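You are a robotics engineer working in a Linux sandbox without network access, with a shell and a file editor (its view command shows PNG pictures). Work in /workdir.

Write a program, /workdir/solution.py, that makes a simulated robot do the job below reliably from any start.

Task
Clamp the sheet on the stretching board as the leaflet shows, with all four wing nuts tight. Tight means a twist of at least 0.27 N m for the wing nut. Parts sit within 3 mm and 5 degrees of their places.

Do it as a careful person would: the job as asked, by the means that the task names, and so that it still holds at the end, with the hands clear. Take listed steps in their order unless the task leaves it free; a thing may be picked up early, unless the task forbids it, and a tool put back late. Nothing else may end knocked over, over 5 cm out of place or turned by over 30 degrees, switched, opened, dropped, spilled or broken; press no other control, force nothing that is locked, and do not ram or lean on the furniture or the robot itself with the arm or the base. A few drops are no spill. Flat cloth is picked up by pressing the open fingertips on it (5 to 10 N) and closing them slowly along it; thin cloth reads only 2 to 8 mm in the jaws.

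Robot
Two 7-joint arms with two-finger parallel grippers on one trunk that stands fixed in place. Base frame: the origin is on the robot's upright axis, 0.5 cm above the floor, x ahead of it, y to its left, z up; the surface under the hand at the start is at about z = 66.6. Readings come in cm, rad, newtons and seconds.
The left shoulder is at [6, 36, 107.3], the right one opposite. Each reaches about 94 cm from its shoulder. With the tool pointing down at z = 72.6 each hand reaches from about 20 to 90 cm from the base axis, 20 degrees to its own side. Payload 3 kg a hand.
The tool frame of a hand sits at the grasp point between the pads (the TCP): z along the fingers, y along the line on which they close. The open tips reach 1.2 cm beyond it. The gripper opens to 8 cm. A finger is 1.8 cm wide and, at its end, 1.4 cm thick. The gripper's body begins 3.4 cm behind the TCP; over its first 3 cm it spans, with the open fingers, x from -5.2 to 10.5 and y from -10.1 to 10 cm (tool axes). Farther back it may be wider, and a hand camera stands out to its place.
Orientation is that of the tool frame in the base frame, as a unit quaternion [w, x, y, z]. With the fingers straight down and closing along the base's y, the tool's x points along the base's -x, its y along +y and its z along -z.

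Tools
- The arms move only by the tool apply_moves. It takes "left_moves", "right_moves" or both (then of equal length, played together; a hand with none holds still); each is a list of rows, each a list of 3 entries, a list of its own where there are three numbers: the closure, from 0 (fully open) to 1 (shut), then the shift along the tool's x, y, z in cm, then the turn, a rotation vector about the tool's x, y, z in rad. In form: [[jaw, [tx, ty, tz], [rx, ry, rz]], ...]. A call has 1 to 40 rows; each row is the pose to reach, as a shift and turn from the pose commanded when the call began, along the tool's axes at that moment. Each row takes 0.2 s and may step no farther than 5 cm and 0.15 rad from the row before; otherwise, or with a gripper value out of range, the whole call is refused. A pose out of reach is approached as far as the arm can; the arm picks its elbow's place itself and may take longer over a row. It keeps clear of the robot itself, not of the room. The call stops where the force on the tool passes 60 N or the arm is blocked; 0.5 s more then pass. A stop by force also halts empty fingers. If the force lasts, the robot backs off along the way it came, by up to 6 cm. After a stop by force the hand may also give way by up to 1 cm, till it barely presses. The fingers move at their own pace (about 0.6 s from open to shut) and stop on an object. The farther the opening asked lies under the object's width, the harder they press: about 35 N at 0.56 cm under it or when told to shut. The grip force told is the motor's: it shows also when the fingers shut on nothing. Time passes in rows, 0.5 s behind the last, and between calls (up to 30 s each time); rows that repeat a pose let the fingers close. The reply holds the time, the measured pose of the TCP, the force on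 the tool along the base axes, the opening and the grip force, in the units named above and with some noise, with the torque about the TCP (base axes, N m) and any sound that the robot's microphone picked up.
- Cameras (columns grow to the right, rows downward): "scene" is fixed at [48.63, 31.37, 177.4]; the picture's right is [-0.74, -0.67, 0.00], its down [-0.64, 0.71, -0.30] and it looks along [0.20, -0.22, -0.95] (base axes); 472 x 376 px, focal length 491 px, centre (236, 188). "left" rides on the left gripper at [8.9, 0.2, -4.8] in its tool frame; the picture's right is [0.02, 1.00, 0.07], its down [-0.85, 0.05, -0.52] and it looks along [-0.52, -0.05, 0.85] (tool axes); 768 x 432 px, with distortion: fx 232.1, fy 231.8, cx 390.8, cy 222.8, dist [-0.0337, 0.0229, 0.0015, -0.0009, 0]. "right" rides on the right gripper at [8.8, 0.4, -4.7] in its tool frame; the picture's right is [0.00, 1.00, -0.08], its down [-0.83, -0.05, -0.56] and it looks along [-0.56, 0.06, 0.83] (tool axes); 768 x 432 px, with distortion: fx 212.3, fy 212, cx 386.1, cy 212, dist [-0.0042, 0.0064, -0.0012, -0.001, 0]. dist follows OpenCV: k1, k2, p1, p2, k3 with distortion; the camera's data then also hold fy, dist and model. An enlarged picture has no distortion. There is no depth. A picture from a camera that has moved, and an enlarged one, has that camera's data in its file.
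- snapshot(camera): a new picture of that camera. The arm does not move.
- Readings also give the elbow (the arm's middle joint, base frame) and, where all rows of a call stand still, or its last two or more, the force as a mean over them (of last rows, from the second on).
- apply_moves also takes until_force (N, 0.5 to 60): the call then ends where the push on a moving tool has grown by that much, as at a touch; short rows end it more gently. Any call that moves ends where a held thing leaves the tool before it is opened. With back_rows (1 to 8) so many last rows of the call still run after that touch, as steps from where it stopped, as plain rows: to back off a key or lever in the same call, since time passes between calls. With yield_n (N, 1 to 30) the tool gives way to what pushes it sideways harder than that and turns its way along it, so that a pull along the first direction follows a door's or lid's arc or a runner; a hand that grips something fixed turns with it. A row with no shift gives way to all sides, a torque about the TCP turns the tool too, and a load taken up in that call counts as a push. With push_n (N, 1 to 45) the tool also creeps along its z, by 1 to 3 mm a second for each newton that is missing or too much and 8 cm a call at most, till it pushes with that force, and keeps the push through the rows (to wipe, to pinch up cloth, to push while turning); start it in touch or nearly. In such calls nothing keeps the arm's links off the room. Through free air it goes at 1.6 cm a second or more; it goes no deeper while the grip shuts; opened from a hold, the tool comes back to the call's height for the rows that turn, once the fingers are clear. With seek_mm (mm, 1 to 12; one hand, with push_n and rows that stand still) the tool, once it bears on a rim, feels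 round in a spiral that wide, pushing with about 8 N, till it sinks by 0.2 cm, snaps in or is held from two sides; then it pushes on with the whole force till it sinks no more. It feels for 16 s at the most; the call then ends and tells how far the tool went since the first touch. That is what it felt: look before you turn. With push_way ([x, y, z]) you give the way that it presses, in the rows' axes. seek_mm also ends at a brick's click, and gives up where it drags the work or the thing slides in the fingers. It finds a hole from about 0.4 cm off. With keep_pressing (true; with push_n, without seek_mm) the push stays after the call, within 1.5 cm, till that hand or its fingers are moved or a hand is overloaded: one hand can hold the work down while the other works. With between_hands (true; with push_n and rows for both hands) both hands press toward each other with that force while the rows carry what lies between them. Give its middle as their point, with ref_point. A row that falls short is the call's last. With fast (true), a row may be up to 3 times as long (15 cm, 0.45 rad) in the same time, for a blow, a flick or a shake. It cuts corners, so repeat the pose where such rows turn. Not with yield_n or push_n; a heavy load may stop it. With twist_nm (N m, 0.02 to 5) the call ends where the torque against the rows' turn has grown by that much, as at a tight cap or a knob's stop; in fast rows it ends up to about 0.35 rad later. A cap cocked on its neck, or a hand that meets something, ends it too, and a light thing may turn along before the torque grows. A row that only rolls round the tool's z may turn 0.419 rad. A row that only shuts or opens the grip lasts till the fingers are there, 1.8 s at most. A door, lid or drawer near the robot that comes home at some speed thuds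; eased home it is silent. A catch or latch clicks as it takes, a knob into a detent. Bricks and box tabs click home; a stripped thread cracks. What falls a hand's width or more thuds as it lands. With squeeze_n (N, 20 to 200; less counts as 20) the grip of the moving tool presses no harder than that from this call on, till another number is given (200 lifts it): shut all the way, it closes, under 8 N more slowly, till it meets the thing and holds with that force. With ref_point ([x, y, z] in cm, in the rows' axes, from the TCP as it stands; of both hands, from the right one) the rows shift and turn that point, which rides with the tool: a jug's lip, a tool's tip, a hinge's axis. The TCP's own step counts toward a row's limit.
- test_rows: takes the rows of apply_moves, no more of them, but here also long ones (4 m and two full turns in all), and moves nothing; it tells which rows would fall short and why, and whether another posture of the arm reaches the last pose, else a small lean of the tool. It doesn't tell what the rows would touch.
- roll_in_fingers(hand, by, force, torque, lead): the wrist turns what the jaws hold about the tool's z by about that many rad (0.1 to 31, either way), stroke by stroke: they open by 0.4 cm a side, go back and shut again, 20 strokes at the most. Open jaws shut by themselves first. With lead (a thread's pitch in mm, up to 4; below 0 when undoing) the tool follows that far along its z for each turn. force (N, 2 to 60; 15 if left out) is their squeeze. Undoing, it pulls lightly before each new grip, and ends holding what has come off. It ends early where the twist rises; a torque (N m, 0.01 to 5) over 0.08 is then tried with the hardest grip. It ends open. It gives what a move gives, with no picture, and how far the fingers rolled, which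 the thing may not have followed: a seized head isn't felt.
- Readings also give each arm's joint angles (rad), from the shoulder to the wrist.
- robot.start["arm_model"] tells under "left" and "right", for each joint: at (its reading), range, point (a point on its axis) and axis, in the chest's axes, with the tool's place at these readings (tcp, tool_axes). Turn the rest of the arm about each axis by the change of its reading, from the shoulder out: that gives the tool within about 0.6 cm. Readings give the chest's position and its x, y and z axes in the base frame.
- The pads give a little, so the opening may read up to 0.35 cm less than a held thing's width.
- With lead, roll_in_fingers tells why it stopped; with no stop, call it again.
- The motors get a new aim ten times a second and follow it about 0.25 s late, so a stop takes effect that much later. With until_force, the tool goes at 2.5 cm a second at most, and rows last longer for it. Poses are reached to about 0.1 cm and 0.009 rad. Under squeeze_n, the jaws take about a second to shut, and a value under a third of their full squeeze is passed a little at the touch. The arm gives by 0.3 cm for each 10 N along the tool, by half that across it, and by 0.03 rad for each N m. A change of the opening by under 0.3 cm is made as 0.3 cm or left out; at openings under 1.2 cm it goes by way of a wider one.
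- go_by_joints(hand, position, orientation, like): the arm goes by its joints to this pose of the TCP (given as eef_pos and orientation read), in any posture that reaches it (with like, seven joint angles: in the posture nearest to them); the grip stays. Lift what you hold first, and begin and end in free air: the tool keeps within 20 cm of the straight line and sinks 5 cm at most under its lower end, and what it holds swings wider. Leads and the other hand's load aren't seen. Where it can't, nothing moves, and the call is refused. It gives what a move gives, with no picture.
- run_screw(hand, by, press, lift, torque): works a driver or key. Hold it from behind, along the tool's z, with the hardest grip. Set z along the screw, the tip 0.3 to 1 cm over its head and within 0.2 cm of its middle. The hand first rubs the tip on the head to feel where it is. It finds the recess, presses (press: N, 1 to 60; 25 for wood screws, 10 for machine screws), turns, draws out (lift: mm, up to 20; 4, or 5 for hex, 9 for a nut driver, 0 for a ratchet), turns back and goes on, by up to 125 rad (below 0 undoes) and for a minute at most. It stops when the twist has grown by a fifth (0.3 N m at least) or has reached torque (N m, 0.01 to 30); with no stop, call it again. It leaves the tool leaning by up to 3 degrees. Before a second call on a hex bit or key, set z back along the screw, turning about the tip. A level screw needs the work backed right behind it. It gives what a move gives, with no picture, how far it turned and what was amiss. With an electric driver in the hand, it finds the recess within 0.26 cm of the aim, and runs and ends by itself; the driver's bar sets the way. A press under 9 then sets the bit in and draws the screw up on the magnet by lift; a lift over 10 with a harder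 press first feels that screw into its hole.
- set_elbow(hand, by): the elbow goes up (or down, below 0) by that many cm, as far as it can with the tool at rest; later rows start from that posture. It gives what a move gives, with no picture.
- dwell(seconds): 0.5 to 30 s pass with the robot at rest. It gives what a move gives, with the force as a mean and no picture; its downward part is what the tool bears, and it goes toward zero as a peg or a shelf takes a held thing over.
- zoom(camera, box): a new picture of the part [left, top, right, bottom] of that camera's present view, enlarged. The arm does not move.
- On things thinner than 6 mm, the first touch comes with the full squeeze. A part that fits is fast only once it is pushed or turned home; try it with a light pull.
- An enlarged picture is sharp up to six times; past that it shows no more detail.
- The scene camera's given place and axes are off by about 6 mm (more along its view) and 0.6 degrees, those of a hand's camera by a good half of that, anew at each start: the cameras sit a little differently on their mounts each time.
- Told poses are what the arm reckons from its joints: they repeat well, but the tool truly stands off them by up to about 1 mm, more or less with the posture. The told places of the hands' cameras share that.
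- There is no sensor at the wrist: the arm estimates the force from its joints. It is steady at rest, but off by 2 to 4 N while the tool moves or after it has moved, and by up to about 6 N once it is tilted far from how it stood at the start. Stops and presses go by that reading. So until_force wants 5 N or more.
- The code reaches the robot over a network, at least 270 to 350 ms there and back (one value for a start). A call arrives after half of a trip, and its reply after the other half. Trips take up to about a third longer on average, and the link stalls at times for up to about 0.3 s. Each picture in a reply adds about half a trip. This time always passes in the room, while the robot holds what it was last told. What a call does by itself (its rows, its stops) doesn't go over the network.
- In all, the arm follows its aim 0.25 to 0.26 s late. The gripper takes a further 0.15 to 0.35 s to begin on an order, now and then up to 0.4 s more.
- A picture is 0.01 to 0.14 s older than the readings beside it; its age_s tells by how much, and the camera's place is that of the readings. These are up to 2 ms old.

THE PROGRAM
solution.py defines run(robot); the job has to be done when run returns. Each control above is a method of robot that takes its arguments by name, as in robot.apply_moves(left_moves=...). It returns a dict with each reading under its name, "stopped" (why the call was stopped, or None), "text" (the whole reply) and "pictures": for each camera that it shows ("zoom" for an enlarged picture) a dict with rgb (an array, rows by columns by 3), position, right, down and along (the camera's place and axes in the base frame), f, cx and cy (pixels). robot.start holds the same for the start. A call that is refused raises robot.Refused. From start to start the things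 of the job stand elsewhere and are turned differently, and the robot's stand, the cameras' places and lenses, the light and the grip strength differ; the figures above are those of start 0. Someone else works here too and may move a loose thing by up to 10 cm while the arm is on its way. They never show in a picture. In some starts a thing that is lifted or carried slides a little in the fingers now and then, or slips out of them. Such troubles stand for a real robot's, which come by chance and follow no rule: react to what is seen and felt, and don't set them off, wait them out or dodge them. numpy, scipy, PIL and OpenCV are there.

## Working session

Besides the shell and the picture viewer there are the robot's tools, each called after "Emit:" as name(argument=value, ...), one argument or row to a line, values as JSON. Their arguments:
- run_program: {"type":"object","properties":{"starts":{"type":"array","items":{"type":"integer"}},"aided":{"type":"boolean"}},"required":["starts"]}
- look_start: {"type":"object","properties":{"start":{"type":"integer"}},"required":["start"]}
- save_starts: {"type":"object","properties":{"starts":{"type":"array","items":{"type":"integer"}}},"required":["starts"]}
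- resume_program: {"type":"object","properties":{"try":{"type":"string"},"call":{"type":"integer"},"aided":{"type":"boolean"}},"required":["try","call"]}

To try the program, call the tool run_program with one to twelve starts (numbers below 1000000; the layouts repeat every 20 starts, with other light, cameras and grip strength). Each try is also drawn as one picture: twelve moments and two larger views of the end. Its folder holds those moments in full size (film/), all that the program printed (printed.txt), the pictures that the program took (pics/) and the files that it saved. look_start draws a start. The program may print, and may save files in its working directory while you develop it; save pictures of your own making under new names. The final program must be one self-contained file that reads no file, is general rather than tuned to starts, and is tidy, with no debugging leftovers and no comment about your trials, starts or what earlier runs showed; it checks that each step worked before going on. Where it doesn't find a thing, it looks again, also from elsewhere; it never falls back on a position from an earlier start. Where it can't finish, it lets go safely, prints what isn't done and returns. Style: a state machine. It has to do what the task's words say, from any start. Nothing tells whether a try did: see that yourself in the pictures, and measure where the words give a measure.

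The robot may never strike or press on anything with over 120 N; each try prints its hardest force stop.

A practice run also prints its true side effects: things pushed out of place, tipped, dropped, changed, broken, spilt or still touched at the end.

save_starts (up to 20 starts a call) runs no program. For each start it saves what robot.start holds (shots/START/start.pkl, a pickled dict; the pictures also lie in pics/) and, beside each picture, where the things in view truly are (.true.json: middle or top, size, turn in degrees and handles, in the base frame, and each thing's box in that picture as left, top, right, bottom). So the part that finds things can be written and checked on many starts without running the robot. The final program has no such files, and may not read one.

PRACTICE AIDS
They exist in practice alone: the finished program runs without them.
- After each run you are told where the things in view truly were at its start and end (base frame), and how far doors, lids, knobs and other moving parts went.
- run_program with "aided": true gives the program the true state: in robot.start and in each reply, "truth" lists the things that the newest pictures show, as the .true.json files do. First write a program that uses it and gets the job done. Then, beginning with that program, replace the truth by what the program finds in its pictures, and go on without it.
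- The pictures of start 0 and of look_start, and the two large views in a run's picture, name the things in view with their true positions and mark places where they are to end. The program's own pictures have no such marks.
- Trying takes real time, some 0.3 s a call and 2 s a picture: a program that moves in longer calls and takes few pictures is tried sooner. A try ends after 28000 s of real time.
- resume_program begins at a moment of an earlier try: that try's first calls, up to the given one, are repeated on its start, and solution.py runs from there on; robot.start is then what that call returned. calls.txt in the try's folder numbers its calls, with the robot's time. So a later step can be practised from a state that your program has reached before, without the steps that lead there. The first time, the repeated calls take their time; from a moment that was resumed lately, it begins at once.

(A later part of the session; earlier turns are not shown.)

```bash
cd /workdir && cat src/h*.py
```

```text
# ------------------------------------------------------------------ the job

TIGHT = 0.38  # N m, measured at rest: the 0.27 N m asked for, and a margin
STOP_TWIST = 0.6  # N m; while the wrist turns, the arm reckons up to some 0.2 N m more than there is
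MAX_TROUBLES = 30


class Job:
    """The state machine: each state is a method that returns the next state, or None at the end."""

    def __init__(self, robot):
        self.rig = Rig(robot)
        self.site = self.mover = self.planner = None
        self.first_views = []
        self.surveys = 0
        self.room = 0.0  # from the board's middle to the table's front edge
        self.board_home = None  # where the board stood, while it is drawn nearer
        self.stud_heights = []
        self.hand = "right"  # the hand at work
        self.part = self.grasp = self.held = None  # the part in question, how to take it, and how it sits in the hand
        self.seat = self.stud = self.tops = None  # where it goes, and the measured tops of the studs there

    def run(self):
        state, troubles = self.find_board, 0
        for _ in range(400):
            if state is None or troubles > MAX_TROUBLES:
                break
            try:
                state = state()
            except Trouble as trouble:
                print(f"{state.__name__}: {trouble}")
                state, troubles = self.recover, troubles + 1
        self.finish()

    # ---- getting to know the workplace

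    def find_board(self):
        rig, sightings = self.rig, []
        heights = {hand: rig.pose(hand)[0][2] + 4 for hand in HANDS}
        outlooks = [(None, None)] + [(x, y) for y in (20, 36) for x in (42, 56)]
        for x, y in outlooks:
            for camera in HANDS + ("scene",):
                if x is not None and camera in HANDS:
                    rig.move(camera, np.array([x, 5 + y * SIDE[camera], heights[camera]]), tool_axes(0, -0.25), hold=2, opening=0)
                view = rig.picture(camera)
                self.first_views.append(view)
                sheet = spot_sheet(view)
                if sheet is not None:
                    sightings.append((view, sheet))
            sheet = locate_sheet(sightings)
            if sheet is not None:
                self.site = Site(sheet)
                self.site.trays, self.site.screens = find_surroundings(self.first_views, self.site)
                self.mover = Mover(rig, self.site)
                self.planner = Planner(self.mover)
                return self.calibrate
        return None

    def calibrate(self):
        """Find how the hand cameras truly sit, from the sheet's rim and the hand's own pads."""
        rig, site = self.rig, self.site
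        views, pads = {hand: [] for hand in HANDS}, {}
        for hand in HANDS:
            for yaw, pitch, roll, distance in ((0, -0.2, 0, 22), (1, 0.14, 0, 25), (0, 0.26, 0, 28), (-1, 0.14, 0, 25),
                                               (0, 0.2, 0.35 * SIDE[hand], 21)):
                axes = tool_axes(site.ahead / 2 - 0.2 * SIDE[hand] + yaw, pitch, roll)
                views[hand].append(self.mover.look_at_sheet(hand, axes, distance))
            sheet, fixes, support = fit_mounts(views, pads, site.sheet, rig.fix, (2.0, 1.0, 0.6, 0.3))
            if np.median(support[hand]) < 0.8 or abs(np.log(sheet[4] / sheet[5] * SHEET[1] / SHEET[0])) > 0.04:
                raise Trouble("the sheet's rim doesn't show clearly")
            site.sheet = sheet
            rig.fix.update(fixes)
            axes = tool_axes(-0.3 * SIDE[hand])
            self.mover.travel(hand, within_reach(hand, site.middle + 4.8 * UP + 7 * axes[:, 0], axes), axes, opening=0, hold=3)
            place, axes = rig.pose(hand)
            view = rig.picture(hand, place + box([-1, 1], [-1.5, 1.5], [-1, 1.5]) @ axes.T)
            view.free[:] = 1
            pads[hand] = (view, *rig.tool_in(hand, view))
            site.sheet, fixes, _ = fit_mounts(views, pads, site.sheet, rig.fix, (0.5, 0.25, 0.1))
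            rig.fix.update(fixes)
        site.kit = Kit(site.wide(), site.wide())
        self.measure_studs(hand, [max(range(4), key=lambda i: reach_left(hand, site.stud(i)))])
        return self.survey

    def measure_studs(self, hand, studs, yaw=None):
        site = self.site
        self.tops = [self.mover.measure_stud(hand, index, yaw) for index in studs]
        self.stud_heights += [top[2] - site.sheet[2] for top in self.tops]
        site.kit = Kit(site.wide(), site.kit.high * np.median(self.stud_heights) / site.kit.studs[2])

    def survey(self):
        """Look over the whole table, each time from slightly different places."""
        site = self.site
        shift = heading(2.4 * self.surveys) * min(self.surveys, 2) * 2.5
        self.surveys += 1
        hands = sorted(HANDS, key=lambda hand: hand in self.mover.parked)
        views = [view for hand in hands for view in self.mover.survey_views(hand, shift)]
        self.mover.track_board(hands[1])
        trays, screens = find_surroundings(views, site)
        site.trays = trays
        site.screens.update(screens)
        self.room = room_in_front(views, site)
        site.loose = [bar for bar in find_bars(views, site)
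                      if all(norm(flat(bar.place - site.bar_in(seat).place)) > 1.5 for seat in site.seated)]
        site.loose += [nut for nut in find_nuts(views, site)
                       if all(norm(flat(nut.place - site.stud(i))) > 1.8 for i in site.capped)]
        return self.choose

    def choose(self):
        """Pick the next piece of work, in the leaflet's order."""
        site = self.site
        if self.board_home is None and self.shortfall(0.0) > 0:
            return self.draw_board
        seats = [seat for seat in SEATS if seat not in site.seated]
        if seats:
            return self.plan_bar([seat for seat in seats if seat[0] == seats[0][0]])
        if site.capped - site.tight:
            self.stud = min(site.capped - site.tight)
            return self.tighten
        if self.board_home is not None and self.shortfall(-norm(flat(self.board_home - site.middle))) <= 0:
            return self.return_board
        if len(site.tight) == 4:
            return None
        self.stud = min(set(range(4)) - site.tight, key=lambda i: reach_left(nearer_hand(site.stud(i)), site.stud(i)))
        if not site.nuts():
            raise Trouble("no loose wing nut is in sight")
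        self.part = min(site.nuts(), key=lambda nut: norm(nut.place - site.stud(self.stud)) + norm(nut.place - site.middle)
                        + 25 * len(self.planner.failures_near(nut.place)))
        return self.plan_nut

    # ---- a board that stands too far away

    def shortfall(self, drawn):
        """By how much the arms miss the farthest unfinished stud once the board is drawn that much nearer."""
        tops = [self.site.stud(i) - heading(self.site.ahead) * drawn for i in set(range(4)) - self.site.tight]
        return max([0.5 - reach_left(nearer_hand(top), top) for top in tops], default=0.0)

    def draw_board(self):
        site = self.site
        way = next((d for d in np.arange(2.0, 20.0, 0.5) if self.shortfall(d) < -1.5), 20.0)
        way = min(way, self.room - 5.0)
        if way < 1.0:
            raise Trouble("the far studs are out of reach, with no room to draw the board nearer")
        home = site.middle.copy()
        self.slide_board(-heading(site.ahead) * way)
        self.board_home = home
        return self.survey

    def return_board(self):
        self.slide_board(flat(self.board_home - self.site.middle))
        self.board_home = None
        return self.survey if len(self.site.tight) < 4 else None

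    def slide_board(self, shift):
        """Slide the board along the table, each hand holding one of its near studs."""
        rig, site, mover = self.rig, self.site, self.mover
        mover.track_board(self.hand)
        goal = site.middle + shift
        near = sorted((site.stud(i) for i in range(4)), key=lambda top: top @ heading(site.ahead))[:2]
        grips = dict(zip(HANDS, sorted(near, key=lambda top: -top[1])))
        for hand in sorted(HANDS, key=lambda hand: hand in mover.parked):
            axes = tool_axes(site.ahead - SIDE[hand] * np.pi / 2)
            mover.fly(hand, grips[hand] + UP * (TIP + 1.5), axes, opening=2.5)
        for hand, top in grips.items():
            if rig.touch_down(hand, top[2] + TIP - 0.7 * site.kit.high, force=10):
                raise Trouble("something is in the way beside a stud")
        rig.play({hand: [(1.0, STILL, STILL)] * 2 for hand in HANDS}, squeeze_n=200)
        count = int(norm(shift) / 0.6) + 1
        stopped = rig.play({hand: [(1.0, rig.pose(hand)[1].T @ shift * (i + 1) / count, STILL) for i in range(count)]
                            for hand in HANDS})
        rig.play({hand: [(closure(2.5), -UP * rise, STILL) for rise in (0, 0, 2, 4, 6)] for hand in HANDS})
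        site.sheet[:2] += np.mean([rig.pose(hand)[0] - top for hand, top in grips.items()], axis=0)[:2]
        mover.track_board(self.hand)
        if norm(site.middle - goal) > 1.5:
            raise Trouble(f"the board didn't come along ({stopped})")

    # ---- taking and putting down

    def take(self, squeeze):
        """Carry out self.grasp on self.part, after a last look at it."""
        rig, site, grasp = self.rig, self.site, self.grasp
        hand = self.hand = grasp.hand
        self.mover.travel(hand, grasp.place + 4 * UP, grasp.axes, opening=grasp.opening, hold=2)
        view = rig.picture(hand, corners(site.kit.block(self.part)._replace(half=site.kit.size[self.part.kind] / 2 + 0.8)))
        seen, support = fit_part([view], site.kit, self.part, [0.1, 0.1, 0.1, 0.01, 0.01, 0.01], (0.3, 0.15))
        if (support[0] < 0.4 or norm(seen.place - self.part.place) > 0.5) and len(self.planner.failures_near(grasp.place)) < 2:
            self.planner.failed.append(grasp)
            raise Trouble(f"the {self.part.kind} part is no longer where it was seen")
        rig.go(hand, grasp.place + 2 * UP, grasp.axes, step=1.0)
        rig.touch_down(hand, grasp.place[2] - (0.25 if self.part.axes[2, 2] < 0.5 else 0.0), force=7, step=0.15)
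        if rig.pose(hand)[0][2] > grasp.place[2] + 0.35:
            self.planner.failed.append(grasp)
            raise Trouble("a finger came down on something")
        if rig.set_jaws(hand, 0.0, squeeze_n=squeeze) < 0.2:
            self.planner.failed.append(grasp)
            raise Trouble("the jaws closed on nothing")
        self.held = relative(self.part, *rig.pose(hand))
        site.replace(self.part, None)
        rig.go(hand, grasp.place + 3 * UP, step=1.0)

    def let_go(self):
        rig = self.rig
        rig.set_jaws(self.hand, rig.width(self.hand) + 1.3)
        self.held = None
        rig.go(self.hand, rig.pose(self.hand)[0] + 4 * UP, step=1.5, within=2.0)

    def put_down(self):
        """Rest the held part on the board, to be taken afresh from there."""
        rig, hand = self.rig, self.hand
        place, axes = self.planner.put_down(hand, self.held)
        self.mover.travel(hand, place + 4 * UP, axes, held=self.held)
        rig.go(hand, place + 1.2 * UP, axes, step=1.0)
        rig.touch_down(hand, place[2] - 0.1, step=0.15)
        part = absolute(self.held, *rig.pose(hand))
        self.let_go()
        self.site.replace(None, part)
        return self.choose if part.kind == "nut" else self.survey

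    # ---- the bars

    def plan_bar(self, seats):
        site, planner = self.site, self.planner
        pairs = [(bar, seat) for bar in site.loose for seat in seats if bar.kind == seat[0]]
        if not pairs:
            raise Trouble(f"no loose {seats[0][0]} bar is in sight")
        pairs.sort(key=lambda pair: norm(pair[0].place - site.bar_in(pair[1]).place))
        for (self.part, self.seat), second in itertools.product(pairs, (False, True)):
            hand = OTHER[nearer_hand(self.part.place)] if second else nearer_hand(self.part.place)
            seating = planner.seating(self.seat, hand)
            if seating and (not second or norm(self.part.place - site.middle) < 15):
                self.grasp = planner.bar_grasp(self.part, hand, seating[1])
                if self.grasp:
                    self.stud = seating[0]
                    return self.fetch_bar
        self.part = pairs[0][0]
        length = site.kit.size[self.part.kind][0]
        self.grasp = planner.bar_grasp(self.part, nearer_hand(self.part.place), length * np.array([0.5, 0.35, 0.65, 0.2, 0.8]),
                                       (0.0, -0.25, 0.3, 0.55, 0.7))
        return self.relay_bar if self.grasp else self.part_bars

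    def relay_bar(self):
        """Bring a bar that can't be seated in one go to the middle of the board."""
        self.take(200)
        return self.put_down

    def part_bars(self):
        """Push the bar away from its neighbour with the edge of the shut fingertips, to make room for a finger."""
        rig, kit, bar = self.rig, self.site.kit, self.part
        hand = self.hand = nearer_hand(bar.place)
        others = [part for part in self.site.loose if part.kind != "nut" and part is not bar]
        other = min(others, key=lambda part: norm(part.place - bar.place), default=None)
        if other is None or abs((bar.place - other.place) @ other.axes[:, 1]) > kit.bar_width + 3:
            raise Trouble(f"there is no way to take hold of a {bar.kind} bar")
        away = unit(flat(bar.axes[:, 1])) * np.sign((bar.place - other.place) @ bar.axes[:, 1])
        gap = abs((bar.place - other.place) @ other.axes[:, 1]) - kit.bar_width
        axes = tool_axes(bearing(away), 0.6)
        if not can_reach(hand, bar.place, axes):
            axes = tool_axes(bearing(-away), 0.6)
        edge = bar.place - away * (kit.bar_width + gap) / 2 + UP * kit.bar_height
        place = edge - axes @ [-0.9, 0, TIP]
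        self.mover.travel(hand, place + 1.5 * UP, axes, opening=0.0)
        rig.touch_down(hand, place[2] - 0.6)
        rig.move(hand, rig.pose(hand)[0] + away * (3.0 - gap), step=0.3, until_force=15)
        rig.go(hand, rig.pose(hand)[0] + 4 * UP, within=2.0)
        return self.survey

    def fetch_bar(self):
        site, hand = self.site, self.grasp.hand
        self.mover.track_board(hand)
        self.measure_studs(hand, self.stud, bearing(site.stud(self.stud[1]) - site.stud(self.stud[0])))
        self.take(200)
        if abs(self.rig.width(hand) - site.kit.bar_width) > 0.5:
            raise Trouble("the bar sits askew in the jaws")
        if self.held.axes[0, 0] > 0:
            self.held = end_for_end(self.held)
        return self.seat_bar

    def see_held_bar(self, spread, slides=(0.0,)):
        """Measure how the bar sits in the jaws; gives where it is."""
        rig, hand = self.rig, self.hand
        place, axes = rig.pose(hand)
        view = rig.picture(hand, place + box([0, 10], [-2, 2], [0, 1]) @ axes.T)
        tool = rig.tool_in(hand, view)
        guesses = [absolute(self.held._replace(place=self.held.place + [slide, 0, 0]), *tool) for slide in slides]
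        fits = [fit_part([view], self.site.kit, guess, spread, (0.4, 0.15, 0.06, 0.03), pivot=tool[0]) for guess in guesses]
        bar, support = max(fits, key=lambda fit: fit[1][0] - 0.03 * norm(fit[0].place - guesses[0].place))
        if support[0] < 0.4:
            raise Trouble("the bar doesn't show in the jaws")
        self.held = relative(bar, *tool)
        return bar

    def seat_bar(self):
        """Lower the bar over both studs; an end that lands on its stud is tried again a little to the side."""
        rig, site, kit, hand = self.rig, self.site, self.site.kit, self.hand
        near, far = self.tops
        lap = kit.bar_height / 2 if self.held.kind == "long" else 0.0
        top = (near[2] + far[2]) / 2
        along = unit(flat(far - near))
        across = np.cross(UP, along)
        both = iter([(0, 0), (0.15, 0), (-0.15, 0), (0, 0.15), (0, -0.15), (0.3, 0), (-0.3, 0), (0.15, 0.15), (-0.15, -0.15)])
        single = iter([0.14, -0.28, 0.42, -0.56, 0.7, -0.84])
        common, sideways, measure = (0, 0), np.zeros(2), True
        while True:
            ends = [at_height(end, top - lap) + along * common[0] + across * (common[1] + s) for end, s in zip(self.tops, sideways)]
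            middle, axes = np.mean(ends, axis=0), turn(UP * bearing(ends[1] - ends[0]))
            if measure:
                over_sheet = middle + 1.8 * UP + 2.5 * along + 5 * unit(flat(site.middle - middle))
                place, tool = tool_for(self.held, over_sheet + UP * lap, axes)
                self.mover.travel(hand, within_reach(hand, place, tool), tool, held=self.held, hold=2)
                self.see_held_bar([0.5, 0.1, 0.2, 0.01, 0.05, 0.02], (0.0, -0.7, 0.7, -1.4, 1.4))
                rig.go(hand, *tool_for(self.held, middle + (1.0 + lap) * UP, axes))
            place, tool = tool_for(self.held, middle, axes)
            rig.go(hand, place + 0.4 * UP, tool, within=0.05, hold=1, step=0.5)
            rig.touch_down(hand, place[2] - 0.6, force=8, step=0.08)
            bar = self.see_held_bar([0.03, 0.01, 0.05, 0.003, 0.05, 0.002])
            sunk = np.array([end[2] - (bar.place + bar.axes[:, 0] * ((end - middle) @ along))[2] > 0.3 for end in ends])
            if sunk.all():
                break
            rig.go(hand, rig.pose(hand)[0] + (1.6 + lap) * UP, step=0.4)
            change = next(single if sunk.any() else both, None)
            if change is None:
                raise Trouble("the bar's holes don't find the studs")
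            measure = change == (0, 0)
            if sunk.any():
                sideways[~sunk] += change
            else:
                common = change
        self.lower_bar(at_height(place, place[2] - (top - lap - site.sheet[2])), tool)
        self.let_go()
        return self.check_bar

    def outward(self):
        return unit(flat(self.site.bar_in(self.seat).place - self.site.middle))

    def lower_bar(self, rest, tool):
        """Slide the bar down its studs; a long one is held outward, so as to pass the shoulders of the short ones."""
        rig, hand = self.rig, self.hand
        for force, out, twist in ((8, 0.15, 0.0), (8, 0.3, 0.012), (10, 0.3, -0.012), (16, 0.15, 0.0)):
            place = rest + self.outward() * (out if self.held.kind == "long" else out - 0.15)
            rig.move(hand, at_height(place, rig.pose(hand)[0][2] + 0.1), turn(UP * twist) @ tool)
            rig.touch_down(hand, rest[2] - 0.15, force=force, step=0.12)
            if rig.pose(hand)[0][2] < rest[2] + 0.2:
                break

    def check_bar(self):
        site = self.site
        site.seated.add(self.seat)
        try:
            view, support = self.mover.track_board(self.hand)
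        finally:
            site.seated.discard(self.seat)
        rise = bar_on_studs(view, site, self.seat)
        if rise is None:
            raise Trouble("the bar isn't on its studs")
        if abs(rise) > 0.3 or support < 0.9 or self.seat[0] == "long":
            return self.press_bar
        site.seated.add(self.seat)
        return self.choose

    def press_bar(self):
        """Press both ends of a bar that may hang on its studs, and feel whether they are down."""
        rig, site = self.rig, self.site
        a, b = (site.stud(i) for i in self.seat[1:])
        rest, rises = site.sheet[2] + site.kit.bar_height + TIP, []
        for share in (0.14, 0.86) * 3:
            place = at_height(a + share * (b - a), rest)
            hand = self.hand = self.hand if can_reach(self.hand, place, FINGERS_DOWN) else OTHER[self.hand]
            easy = bearing(place - shoulder(hand))
            self.mover.travel(hand, place + 2.2 * UP, tool_axes(easy + wrap(bearing(b - a) - easy, np.pi)), opening=0.0)
            rig.touch_down(hand, rest - 0.8, force=10, step=0.15)
            if rig.pose(hand)[0][2] > rest + 0.25:
                shift = rig.pose(hand)[1].T @ self.outward()
                rig.play({hand: [(1.0, 0.1 * step * shift, STILL) for step in (0, 0, 1, 2, 3, 4, 4)]}, push_n=14)
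            rises.append(rig.pose(hand)[0][2] - rest)
            rig.go(hand, place + 2.5 * UP)
            if len(rises) > 1 and np.abs(rises[-2:]).max() < 0.25:
                site.seated.add(self.seat)
                return self.choose
            if rises[-1] < -0.5:
                break
        raise Trouble("the bar doesn't lie in its place")

    # ---- the wing nuts

    def plan_nut(self):
        """Take the nut: to its stud if it stands upright for the right hand, else to be stood up on the sheet."""
        site, wanted = self.site, nearer_hand(self.site.stud(self.stud))
        point = at_height(site.kit.middle(self.part), site.level(self.part.place) + 0.7)
        nut = self.mover.measure_nut(wanted if norm(point - site.middle) < 9 else nearer_hand(point), point)
        site.replace(self.part, nut)
        if nut is None:
            raise Trouble("no wing nut is where one was seen")
        self.part, self.grasp = nut, self.planner.nut_grasp(nut, wanted)
        if self.grasp is None:
            self.planner.failed.append(Grasp(wanted, nut.place, np.eye(3), 0.0, 0.0))
            raise Trouble("there is no way to take hold of a wing nut")
        held = relative(nut, self.grasp.place, self.grasp.axes)
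        ready = (nut.axes[2, 2] > 0.97 and held.axes[2, 2] < -0.99 and abs(held.axes[1, 0]) > 0.9
                 and can_reach(self.grasp.hand, site.stud(self.stud), FINGERS_DOWN, 0.0))
        if ready:
            self.mover.track_board(self.grasp.hand)
            self.measure_studs(self.grasp.hand, [self.stud])
        self.take(200 if ready else 25)
        return self.start_nut if ready else self.put_down

    def start_nut(self):
        """Feel the nut onto the stud and give it its first half turn."""
        rig, kit, hand, top = self.rig, self.site.kit, self.hand, self.tops[0]
        axes = tool_axes(self.planner.stroke_start(hand, top))
        place = top - axes @ (self.held.place * [0.5, 0, 1])
        self.mover.travel(hand, place + 1.5 * UP, axes, held=self.held, hold=2)
        view = rig.picture(hand, top + box([-2.2, 2.2], [-2.2, 2.2], [1, 3.5]))
        expected = absolute(self.held, *rig.tool_in(hand, view))
        nut, support = fit_part([view], kit, expected, [0.2, 0.1, 0.05, 0.2, 0.02, 0.1], (0.3, 0.15, 0.06), strength=leaving_brass)
        if abs(rig.width(hand) - kit.span) > 0.4 or support[0] < 0.5 or norm(nut.place - expected.place) > 0.35 or nut.axes[2, 2] < 0.985:
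            return self.put_down
        rig.go(hand, place + 0.3 * UP, axes, step=0.5, within=0.1)
        rig.touch_down(hand, place[2] - 0.95, force=7, step=0.08)
        if place[2] - rig.pose(hand)[0][2] < 0.25:
            rig.play({hand: [(1.0, STILL, STILL)] * 4}, push_n=8, seek_mm=3)
        if not 0.22 < place[2] - rig.pose(hand)[0][2] < 0.85:
            rig.go(hand, rig.pose(hand)[0] + 2.5 * UP, step=0.5, within=2.0)
            raise Trouble("the nut didn't go onto the stud")
        self.held = None
        self.site.capped.add(self.stud)
        rig.spin(hand, np.pi, 0.3, push_n=6, twist_nm=0.45)
        self.let_go()
        return self.tighten

    def see_nut_on_stud(self):
        site = self.site
        top = site.stud(self.stud)
        nut = self.mover.measure_nut(self.hand, top + 0.2 * UP)
        if nut is None or norm(flat(nut.place - top)) > 1.0 or nut.axes[2, 2] < 0.95:
            site.capped.discard(self.stud)
            raise Trouble("the nut doesn't sit on its stud")
        return nut

    def tighten(self):
        """Turn the nut by its hub, half a turn at a time, till it holds the wanted twist."""
        rig, site, kit = self.rig, self.site, self.site.kit
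        hand = self.hand = self.hand if can_reach(self.hand, site.stud(self.stud), FINGERS_DOWN, 0.0) else OTHER[self.hand]
        nut, bar_top = self.see_nut_on_stud(), site.sheet[2] + kit.bar_height
        place, opening = at_height(nut.place, bar_top + TIP + 0.35), kit.span + 1.1
        start = self.planner.stroke_start(hand, place)
        axes = tool_axes(start - (start - bearing(nut.axes[:, 0])) % np.pi)
        self.mover.travel(hand, place + 3.5 * UP, axes, opening=opening)
        rig.go(hand, place + 0.8 * UP, axes, step=1.0, within=0.1)
        if rig.touch_down(hand, place[2], force=8):
            rig.go(hand, rig.pose(hand)[0] + 0.35 * UP)
        height = rig.pose(hand)[0][2]
        for _ in range(40):
            if not 0.6 < rig.set_jaws(hand, 0.0, squeeze_n=200) / kit.wide < 1.9:
                raise Trouble("the jaws aren't on the nut's hub")
            stopped = rig.spin(hand, max(rig.yaw(hand) - (start - np.pi), 0.3), 0.25, twist_nm=STOP_TWIST)
            if stopped and "torque" not in stopped:
                raise Trouble(stopped)
            if stopped and self.held_twist(opening) > TIGHT:
                break
            if rig.yaw(hand) < start - np.pi + 0.1:
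                here, here_axes = rig.pose(hand)
                centre = here_axes.T @ (at_height(place, height) - here)
                back = [(closure(opening), centre, -UP * np.pi * i / 8) for i in range(9)]
                rig.play({hand: [(closure(opening), STILL, STILL)] + back})
        else:
            raise Trouble("the nut turns without getting tight")
        self.let_go()
        if self.see_nut_on_stud().place[2] > bar_top + 0.3:
            raise Trouble("the nut is stuck above the bar")
        site.tight.add(self.stud)
        return self.choose

    def held_twist(self, opening):
        """The twist that the nut holds at rest: turn on a little, and see the reading fall as the jaws open."""
        rig, hand = self.rig, self.hand
        rig.play({hand: [(1.0, STILL, UP * angle) for angle in (0.04, 0.08, 0.08, 0.08, 0.08)]})
        loaded = rig.twist(hand)
        rig.set_jaws(hand, opening)
        return abs(loaded - rig.twist(hand))

    # ---- when something goes wrong, and at the end

    def recover(self):
        """Free the hands, then look at everything again."""
        rig = self.rig
        lost_bar = self.held is not None and self.held.kind != "nut" and rig.width(self.hand) < 0.2
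        if self.held is not None and rig.width(self.hand) > 0.2:
            try:
                self.put_down()
            except Trouble:
                rig.touch_down(self.hand, self.site.table + TIP, force=8, step=0.4)
        self.held = None
        for hand in HANDS:
            if self.site is not None and rig.pose(hand)[0][2] < self.site.table + 10:
                rig.set_jaws(hand, max(rig.width(hand) + 1.0, 2.5) if rig.jaw[hand] == 1.0 else rig.width(hand))
                rig.move(hand, at_height(rig.pose(hand)[0], self.site.table + 11), step=1.5)
            if self.site is not None:
                rig.unwind(hand, [48, 36 * SIDE[hand], self.site.table + 30])
        return self.check_bar if lost_bar else self.survey if self.stud_heights else self.find_board

    def finish(self):
        if self.site is None:
            print("Not done: the stretching board wasn't found.")
            return
        for step in [self.recover] + [lambda hand=hand: self.mover.park(hand) for hand in HANDS]:
            try:
                step()
            except Trouble as trouble:
                print(f"While taking the hands away: {trouble}")
        bars, nuts = 4 - len(self.site.seated), 4 - len(self.site.tight)
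        if bars or nuts:
            print(f"Not done: {bars} bars are not in place and {nuts} wing nuts are not tight.")
        elif self.board_home is not None:
            print("The sheet is clamped, but the board is not back in its place.")
        else:
            print("Done: all four bars are in place and all four wing nuts are tight.")


def run(robot):
    Job(robot).run()
```

```bash
cd /workdir && cat src/c_rig.py src/d_site.py
```

```text
# ------------------------------------------------------------------ the robot


class Trouble(Exception):
    """A step didn't work out; the state machine looks again and retries."""


def shoulder(hand):
    return np.array([6.0, 36.0 * SIDE[hand], 107.3])


def reach_left(hand, place, axes=FINGERS_DOWN):
    """By how many cm the arm could stretch farther than it must for this pose."""
    back = shoulder(hand) - (place - WRIST * axes[:, 2])
    along = back @ axes[:, 2]
    return 71.9 - np.hypot(along, np.sqrt(max(back @ back - along ** 2, 0.0)) - 8.8)


def lean_and_yaw(hand, place, axes):
    """The tool's lean from upright, its yaw unwrapped into the wrist's range, and the turn left there."""
    tip = np.cross(-UP, axes[:, 2])
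    lean = unit(tip) * np.arctan2(norm(tip), -axes[2, 2])
    middle = bearing(place - shoulder(hand)) - SIDE[hand] * np.pi / 4
    off = wrap(bearing(-(turn(-lean) @ axes)[:, 0]) - middle)
    return lean, middle + off, 2.86 - abs(off)


def between(hand, start, end, step=3.5):
    """The poses on a straight way, at most `step` cm apart, turning the way round that the wrist allows."""
    (lean0, yaw0, _), (lean1, yaw1, _) = lean_and_yaw(hand, *start), lean_and_yaw(hand, *end)
    count = int(max(norm(end[0] - start[0]) / step, np.hypot(norm(lean1 - lean0), yaw1 - yaw0) / 0.115)) + 1
    return [(start[0] + s * (end[0] - start[0]), turn(lean0 + s * (lean1 - lean0)) @ tool_axes(yaw0 + s * (yaw1 - yaw0)))
            for s in np.arange(1, count + 1) / count]


def wrist_out(hand, place, axes):
    """The level way from the shoulder to the wrist; the arm is cramped where it is short."""
    return flat(place - WRIST * axes[:, 2] - shoulder(hand))


def elbow_stays_in(hand, place, axes):
    """A tool that leans outward can swing the elbow out after it, against a wall beside the robot."""
    line = unit(place - WRIST * axes[:, 2] - shoulder(hand))
    leaning, upright = (SIDE[hand] * (12.5 * line + 30 * unit(up - line * (up @ line)))[1] for up in (-axes[:, 2], UP))
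    return leaning < max(6.5, upright + 1.0)


def can_reach(hand, place, axes, spare=1.0):
    return (reach_left(hand, place, axes) > spare and lean_and_yaw(hand, place, axes)[2] > 0
            and norm(wrist_out(hand, place, axes)) > 22 and elbow_stays_in(hand, place, axes))


def within_reach(hand, place, axes):
    """The place, moved toward or away from the shoulder as far as the arm needs it."""
    out = wrist_out(hand, place, axes)
    place = place + unit(out) * max(29.0 - norm(out), 0.0)
    for _ in range(6):
        place = place - unit(out) * max(3.0 - reach_left(hand, place, axes), 0.0)
    return place


def closure(opening):
    return float(np.clip(1 - opening / 8, 0, 1))


def finger_parts(width):
    """The fingers and the underside of the gripper in tool axes, a little too large."""
    parts = [box([-1.6, 1.6], [-10, 10], [-3.2, -8])]
    for side in (1, -1):
        face = width / 2 - 0.05
        parts.append(box([-1, 1], [side * face, side * (face + 1.55)], [-0.7, TIP]))
        parts.append(np.vstack([box([-1, 1], [side * (face + 0.7), side * (face + 1.8)], [-0.5]),
                                box([-1.2, 1.2], [side * (face + 1.2), side * (face + 3.0)], [-3.4])]))
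    return parts


class Rig:
    """The two arms and their cameras, commanded in base coordinates."""

    def __init__(self, robot):
        self.robot = robot
        self.now = dict(robot.start)
        self.jaw = {hand: closure(self.width(hand)) for hand in HANDS}
        self.fix = {camera: np.zeros(6) for camera in HANDS + ("scene",)}
        self.mounts = {hand: [] for hand in HANDS}
        self.lens = {}

    def call(self, control, **arguments):
        try:
            reply = getattr(self.robot, control)(**arguments)
        except self.robot.Refused as refusal:
            raise Trouble(f"{control} was refused: {refusal}") from refusal
        self.now.update(reply)
        return reply

    def pose(self, hand):
        w, x, y, z = self.now[hand + "_orientation"]
        return np.array(self.now[hand + "_eef_pos"], float), Rotation.from_quat([x, y, z, w]).as_matrix()

    def width(self, hand):
        return float(self.now[hand + "_gripper_width"])

    def twist(self, hand):
        return float(self.now[hand + "_moment"][2])

    def play(self, rows_by_hand, **options):
        """Play (jaw, shift, turn) rows; gives why they were stopped, or None."""
        for hand, rows in rows_by_hand.items():
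            self.jaw[hand] = rows[-1][0]
            options[hand + "_moves"] = [[float(jaw), list(map(float, shift)), list(map(float, spin))]
                                        for jaw, shift, spin in rows]
        return self.call("apply_moves", **options)["stopped"]

    def follow(self, hand, poses, hold=0, opening=None, **options):
        """Go through (place, axes) poses, one a row; gives why that was stopped, or None."""
        jaw = self.jaw[hand] if opening is None else closure(opening)
        poses = poses + poses[-1:] * hold
        while poses:
            start, start_axes = self.pose(hand)
            rows = [(jaw, start_axes.T @ (place - start), turn_vector(start_axes.T @ axes)) for place, axes in poses[:40]]
            rows = list(itertools.takewhile(lambda row: norm(row[2]) < 3.0, rows))
            stopped = self.play({hand: rows}, **options)
            if stopped:
                return stopped
            poses = poses[len(rows):]
            if poses:
                poses = between(hand, self.pose(hand), poses[0]) + poses[1:]
        return None

    def move(self, hand, place, axes=None, step=3.5, **how):
        start = self.pose(hand)
        return self.follow(hand, between(hand, start, (place, start[1] if axes is None else axes), step), **how)

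    def go(self, hand, place, axes=None, within=0.6, **how):
        """Move through free air, and check the arrival."""
        axes = self.pose(hand)[1] if axes is None else axes
        for _ in range(3):
            stopped = self.move(hand, place, axes, **how)
            if stopped:
                raise Trouble(stopped)
            here, here_axes = self.pose(hand)
            miss = max(norm(here - place), 8 * norm(turn_vector(here_axes.T @ axes)))
            if miss < within:
                return
        if miss > max(within, 0.4):
            raise Trouble(f"the {hand} hand fell short by {miss:.1f} cm")

    def would_reach(self, hand, place, axes):
        """Ask the robot whether the arm gets to this pose from where it is."""
        start, start_axes = self.pose(hand)
        rows = [[self.jaw[hand], (start_axes.T @ (p - start)).tolist(), turn_vector(start_axes.T @ a).tolist()]
                for p, a in between(hand, (start, start_axes), (place, axes))[::-4][::-1]]
        return f"{hand} hand would fall short" not in self.call("test_rows", **{hand + "_moves": rows})

    def unwind(self, hand, place):
        """If the arm has wound itself up, take it to that place in the posture that it started in."""
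        joints = self.now[hand + "_joint angles"]
        if abs(joints[2]) > 1.4 or abs(joints[4]) > 1.8:
            self.call("go_by_joints", hand=hand, position=list(map(float, place)), orientation=[0.0, 0.0, 1.0, 0.0],
                      like=list(self.robot.start[hand + "_joint angles"]))

    def yaw(self, hand):
        return lean_and_yaw(hand, *self.pose(hand))[1]

    def spin(self, hand, angle, step=0.4, **options):
        """Roll the tool about its own axis, clockwise seen from above; gives why that was stopped, or None."""
        count = int(abs(angle) / step) + 1
        return self.play({hand: [(self.jaw[hand], STILL, UP * angle * (i + 1) / count) for i in range(count)]}, **options)

    def touch_down(self, hand, lowest, force=6.0, step=0.2):
        """Sink straight down, to the height `lowest` at most; tells whether something was met."""
        return self.move(hand, at_height(self.pose(hand)[0], lowest), step=step, until_force=force) is not None

    def set_jaws(self, hand, opening, **options):
        self.play({hand: [(closure(opening), STILL, STILL)] * 2}, **options)
        return self.width(hand)

    def mount(self, hand):
        """The camera's corrected place and axes in the tool frame."""
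        place = np.mean([m[0] for m in self.mounts[hand]], axis=0)
        axes = Rotation.from_matrix(np.mean([m[1] for m in self.mounts[hand]], axis=0)).as_matrix()
        return place + axes @ self.fix[hand][:3], axes @ turn(self.fix[hand][3:])

    def tool_in(self, hand, view):
        """The tool's pose when the view was taken; the camera's data are finer than the readings."""
        place, axes = self.mount(hand)
        tool = view.axes @ axes.T
        return view.place - tool @ place, tool

    def picture(self, camera, around=None):
        """A new view; a hand camera's is enlarged to the points `around`, if given."""
        if around is None:
            view = View(self.call("snapshot", camera=camera)["pictures"][camera], self.fix[camera])
            self.lens[camera] = view
        else:
            reply = self.call("zoom", camera=camera, box=self._frame(camera, around))
            view = View(reply["pictures"]["zoom"], self.fix[camera])
        if camera in HANDS:
            place, axes = self.pose(camera)
            if len(self.mounts[camera]) < 8:
                self.mounts[camera].append((axes.T @ (view.told_place - place), axes.T @ view.told_axes))
            view.mask_out(placed(finger_parts(self.width(camera)), place, axes))
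        return view

    def _frame(self, hand, points):
        (place, axes), (eye, eye_axes), lens = self.pose(hand), self.mount(hand), self.lens[hand]
        local = ((points - place) @ axes - eye) @ eye_axes
        pixels = lens.centre + lens.focal * local[:, :2] / np.maximum(local[:, 2:], 0.5)
        low = np.clip(pixels.min(axis=0), 0, lens.size - 40)
        high = np.clip(pixels.max(axis=0), low + 40, lens.size)
        return [int(v) for v in (*low, *high)]

    def downward_pitch(self, hand):
        """The tool's pitch at which the camera looks nearly straight down."""
        along = self.mount(hand)[1][:, 2]
        return np.arctan2(-along[0], along[2]) - 0.25

    def view_place(self, hand, target, axes, distance, rise=0.08):
        """Where the TCP is when the camera sees the target from that distance, a little above its middle."""
        eye, eye_axes = self.mount(hand)
        return target - axes @ (eye + distance * eye_axes @ unit([0, -rise, 1]))


# ------------------------------------------------------------------ the kit, and what is known of the workplace

WING = [(0.49, 0.2), (1.02, 0.45), (1.52, 0.95), (1.63, 1.15), (1.57, 1.55), (1.37, 1.73), (1.02, 1.73), (0.83, 1.6),
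        (0.41, 0.74)]  # its profile: distance from the nut's axis, height over the nut's base
PINS = [(-4.85, 5.4, 0), (3.95, 5.4, 0)]  # the pegs in a tray
CORNERS = [(1, 1), (1, -1), (-1, -1), (-1, 1)]
SEATS = [("short", 0, 1), ("short", 2, 3), ("long", 1, 2), ("long", 3, 0)]  # a bar's kind and its two studs

Part = namedtuple("Part", "kind place axes")  # place: the middle of the underside; x along a bar or the wings
Block = namedtuple("Block", "middle axes half")


class Kit:
    """The shapes of the parts; sizes in plan and heights each have their own scale."""

    def __init__(self, wide, high):
        self.wide, self.high = wide, high
        self.scale = np.array([wide, wide, high])
        self.board = self.scale * [26.4, 19.91, 1.75]
        self.studs = self.scale * [11.43, 8.15, 2.33]
        self.tray = self.scale * [28.13, 18.18, 1.146]
        self.tray_floor = 0.516 * high
        self.size = {"short": self.scale * [18.71, 2.42, 1.4], "long": self.scale * [25.28, 2.42, 1.4],
                     "nut": self.scale * [3.26, 1.3, 1.74]}
        self.bar_width, self.bar_height = self.size["long"][1:]
        self.span = self.size["nut"][0]
        self.shapes = {"short": self._bar("short", 0.0), "long": self._bar("long", 0.5), "nut": self._nut()}

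    def _bar(self, kind, lap_from):
        length, width, height = self.size[kind]
        across = [-width / 2, width / 2]
        return [box([width - length / 2, length / 2 - width], across, [0, height]),
                box([-length / 2, length / 2], across, [lap_from * height, (lap_from + 0.5) * height])]

    def _nut(self):
        wings = [np.array([(side * out, y, z) for out, z in WING for y in (-0.125, 0.125)]) for side in (1, -1)]
        return [piece * self.scale for piece in [np.vstack([ring(0.652, 0, 16), ring(0.55, 0.87, 16)])] + wings]

    def shape(self, part):
        return placed(self.shapes[part.kind], part.place, part.axes)

    def middle(self, part):
        return part.place + part.axes[:, 2] * self.size[part.kind][2] / 2

    def block(self, part):
        return Block(self.middle(part), part.axes, self.size[part.kind] / 2)

    def stud(self, top):
        radius = 0.26 * self.wide
        return [top + np.vstack([ring(radius, -1.9), ring(radius, -0.11), ring(0.71 * radius, 0)])]


def relative(part, place, axes):
    """The part as seen from a tool at that pose."""
    return Part(part.kind, (part.place - place) @ axes, axes.T @ part.axes)


def absolute(held, place, axes):
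    return Part(held.kind, place + axes @ held.place, axes @ held.axes)


def slab(x, size, z):
    """The upright block of that size which stands at x = (x, y, yaw) on the level z."""
    return Block(at_height(x, z + size[2] / 2), turn(UP * x[2]), np.asarray(size) / 2)


def corners(block):
    return block.middle + box(*[(-h, h) for h in block.half]) @ block.axes.T


def balls(points, radius):
    return np.column_stack([points, np.full(len(points), radius)])


def finger_balls(width):
    """Balls (x, y, z, radius) in tool axes that stand for the fingers when clearances are judged."""
    tip = box(np.linspace(-0.9, 0.9, 5), width / 2 + np.linspace(0, 1.4, 4), [TIP, 0.4])
    shank = [(x, width / 2 + y, z) for x in (-1, 0, 1) for y, z in ((1.6, -0.5), (2.0, -1.4), (2.5, -2.4))]
    finger = np.vstack([tip, shank])
    return balls(np.vstack([finger, finger * [1, -1, 1]]), 0.0)


BODY_BALLS = np.vstack([
    balls(box([-1.5, 0, 1.5], np.linspace(-9.9, 9.9, 15), [-3.6]), 0.5),  # the gripper's underside
    balls(box([-2.5, 2.5], [-10, 10], [-6]), 0.5),
    balls(box([-4.9], [-2, 0, 2], [-4.8, -7]), 0.5),  # the box on its back
    balls([(x, y, z) for x, z in ((10.3, -3.9), (11.8, -5.6), (8.8, -4.9)) for y in (-2, -0.7, 0.7, 2)], 0.5),  # camera
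    balls(box([0], [0], [-14, -21, -28]), 6.0)])  # wrist


def clearance(blocks, shape, poses):
    """For each pose of the tool, the least distance between the balls of the shape and the blocks."""
    points = np.array([place + shape[:, :3] @ axes.T for place, axes in poses])
    gaps = [((np.abs((points - b.middle) @ b.axes) - b.half).max(axis=2) - shape[:, 3]).min(axis=1) for b in blocks]
    return np.min(gaps + [np.full(len(poses), 20.0)], axis=0)


class Site:
    """Where everything was last seen."""

    def __init__(self, sheet):
        self.sheet = sheet
        self.kit = Kit(self.wide(), self.wide())
        self.trays = []  # (x, y, yaw)
        self.screens = {}  # the leaflet and any wall, as blocks
        self.loose = []  # parts that are still to be fitted
        self.seated = set()  # seats that hold their bar
        self.capped = set()  # studs that have a nut on them
        self.tight = set()  # studs whose nut is tight

    def wide(self):
        return float(np.sum(self.sheet[4:]) / SHEET.sum())

    @property
    def middle(self):
        return self.sheet[:3]

    @property
    def table(self):
        return self.sheet[2] - self.kit.board[2]

    @property
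    def ahead(self):
        """The yaw of that axis of the board which points away from the robot."""
        return wrap(self.sheet[3], np.pi / 2)

    def stud(self, index):
        return self.middle + turn(UP * self.sheet[3]) @ (self.kit.studs * [*CORNERS[index], 1])

    def bar_in(self, seat):
        a, b = self.stud(seat[1]), self.stud(seat[2])
        return Part(seat[0], at_height((a + b) / 2, self.sheet[2]), turn(UP * bearing(b - a)))

    def bars(self):
        return [part for part in self.loose if part.kind != "nut"] + [self.bar_in(seat) for seat in self.seated]

    def nuts(self):
        return [part for part in self.loose if part.kind == "nut"]

    def floors(self):
        trays = [slab(x, [*self.kit.tray[:2], self.kit.tray_floor], self.table) for x in self.trays]
        return [slab(self.sheet[[0, 1, 3]], self.kit.board, self.table)] + trays

    def level(self, point):
        """The height of the table, tray or board at that point."""
        tops = [b.middle[2] + b.half[2] for b in self.floors() if np.all(np.abs(flat(point - b.middle) @ b.axes) < b.half)]
        return max(tops + [self.table])

    def blocks(self, without=None, above=0.0):
        """What a hand has to keep clear of, leaving out one part and whatever is lower than `above`."""
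        kit = self.kit
        found = self.floors() + list(self.screens.values())
        for i in range(4):
            size = [kit.span, kit.span, 3.2 * kit.high] if i in self.capped else [0.6, 0.6, kit.studs[2]]
            found.append(slab(at_height(self.stud(i), 0), size, self.sheet[2]))
        for x, axis, side in itertools.product(self.trays, (0, 1), (1, -1)):
            tray = slab(x, kit.tray, self.table)
            half = np.where(np.arange(3) == axis, 0.25 * kit.wide, tray.half)
            found.append(Block(tray.middle + side * tray.axes @ (tray.half - half), tray.axes, half))
        for x, pin in itertools.product(self.trays, PINS):
            outward = np.sign((x - self.middle) @ heading(x[2] + np.pi / 2))
            spot = x + turn(UP * x[2]) @ (kit.scale * pin * [1, outward, 0])
            found.append(slab(spot, [0.6, 0.6, kit.tray[2]], self.table))
        found += [kit.block(part) for part in self.bars() + self.nuts() if part is not without]
        return [block for block in found if corners(block)[:, 2].max() > above]

    def replace(self, old, new):
        self.loose = [part for part in self.loose + [new] if part is not old and part is not None]
```

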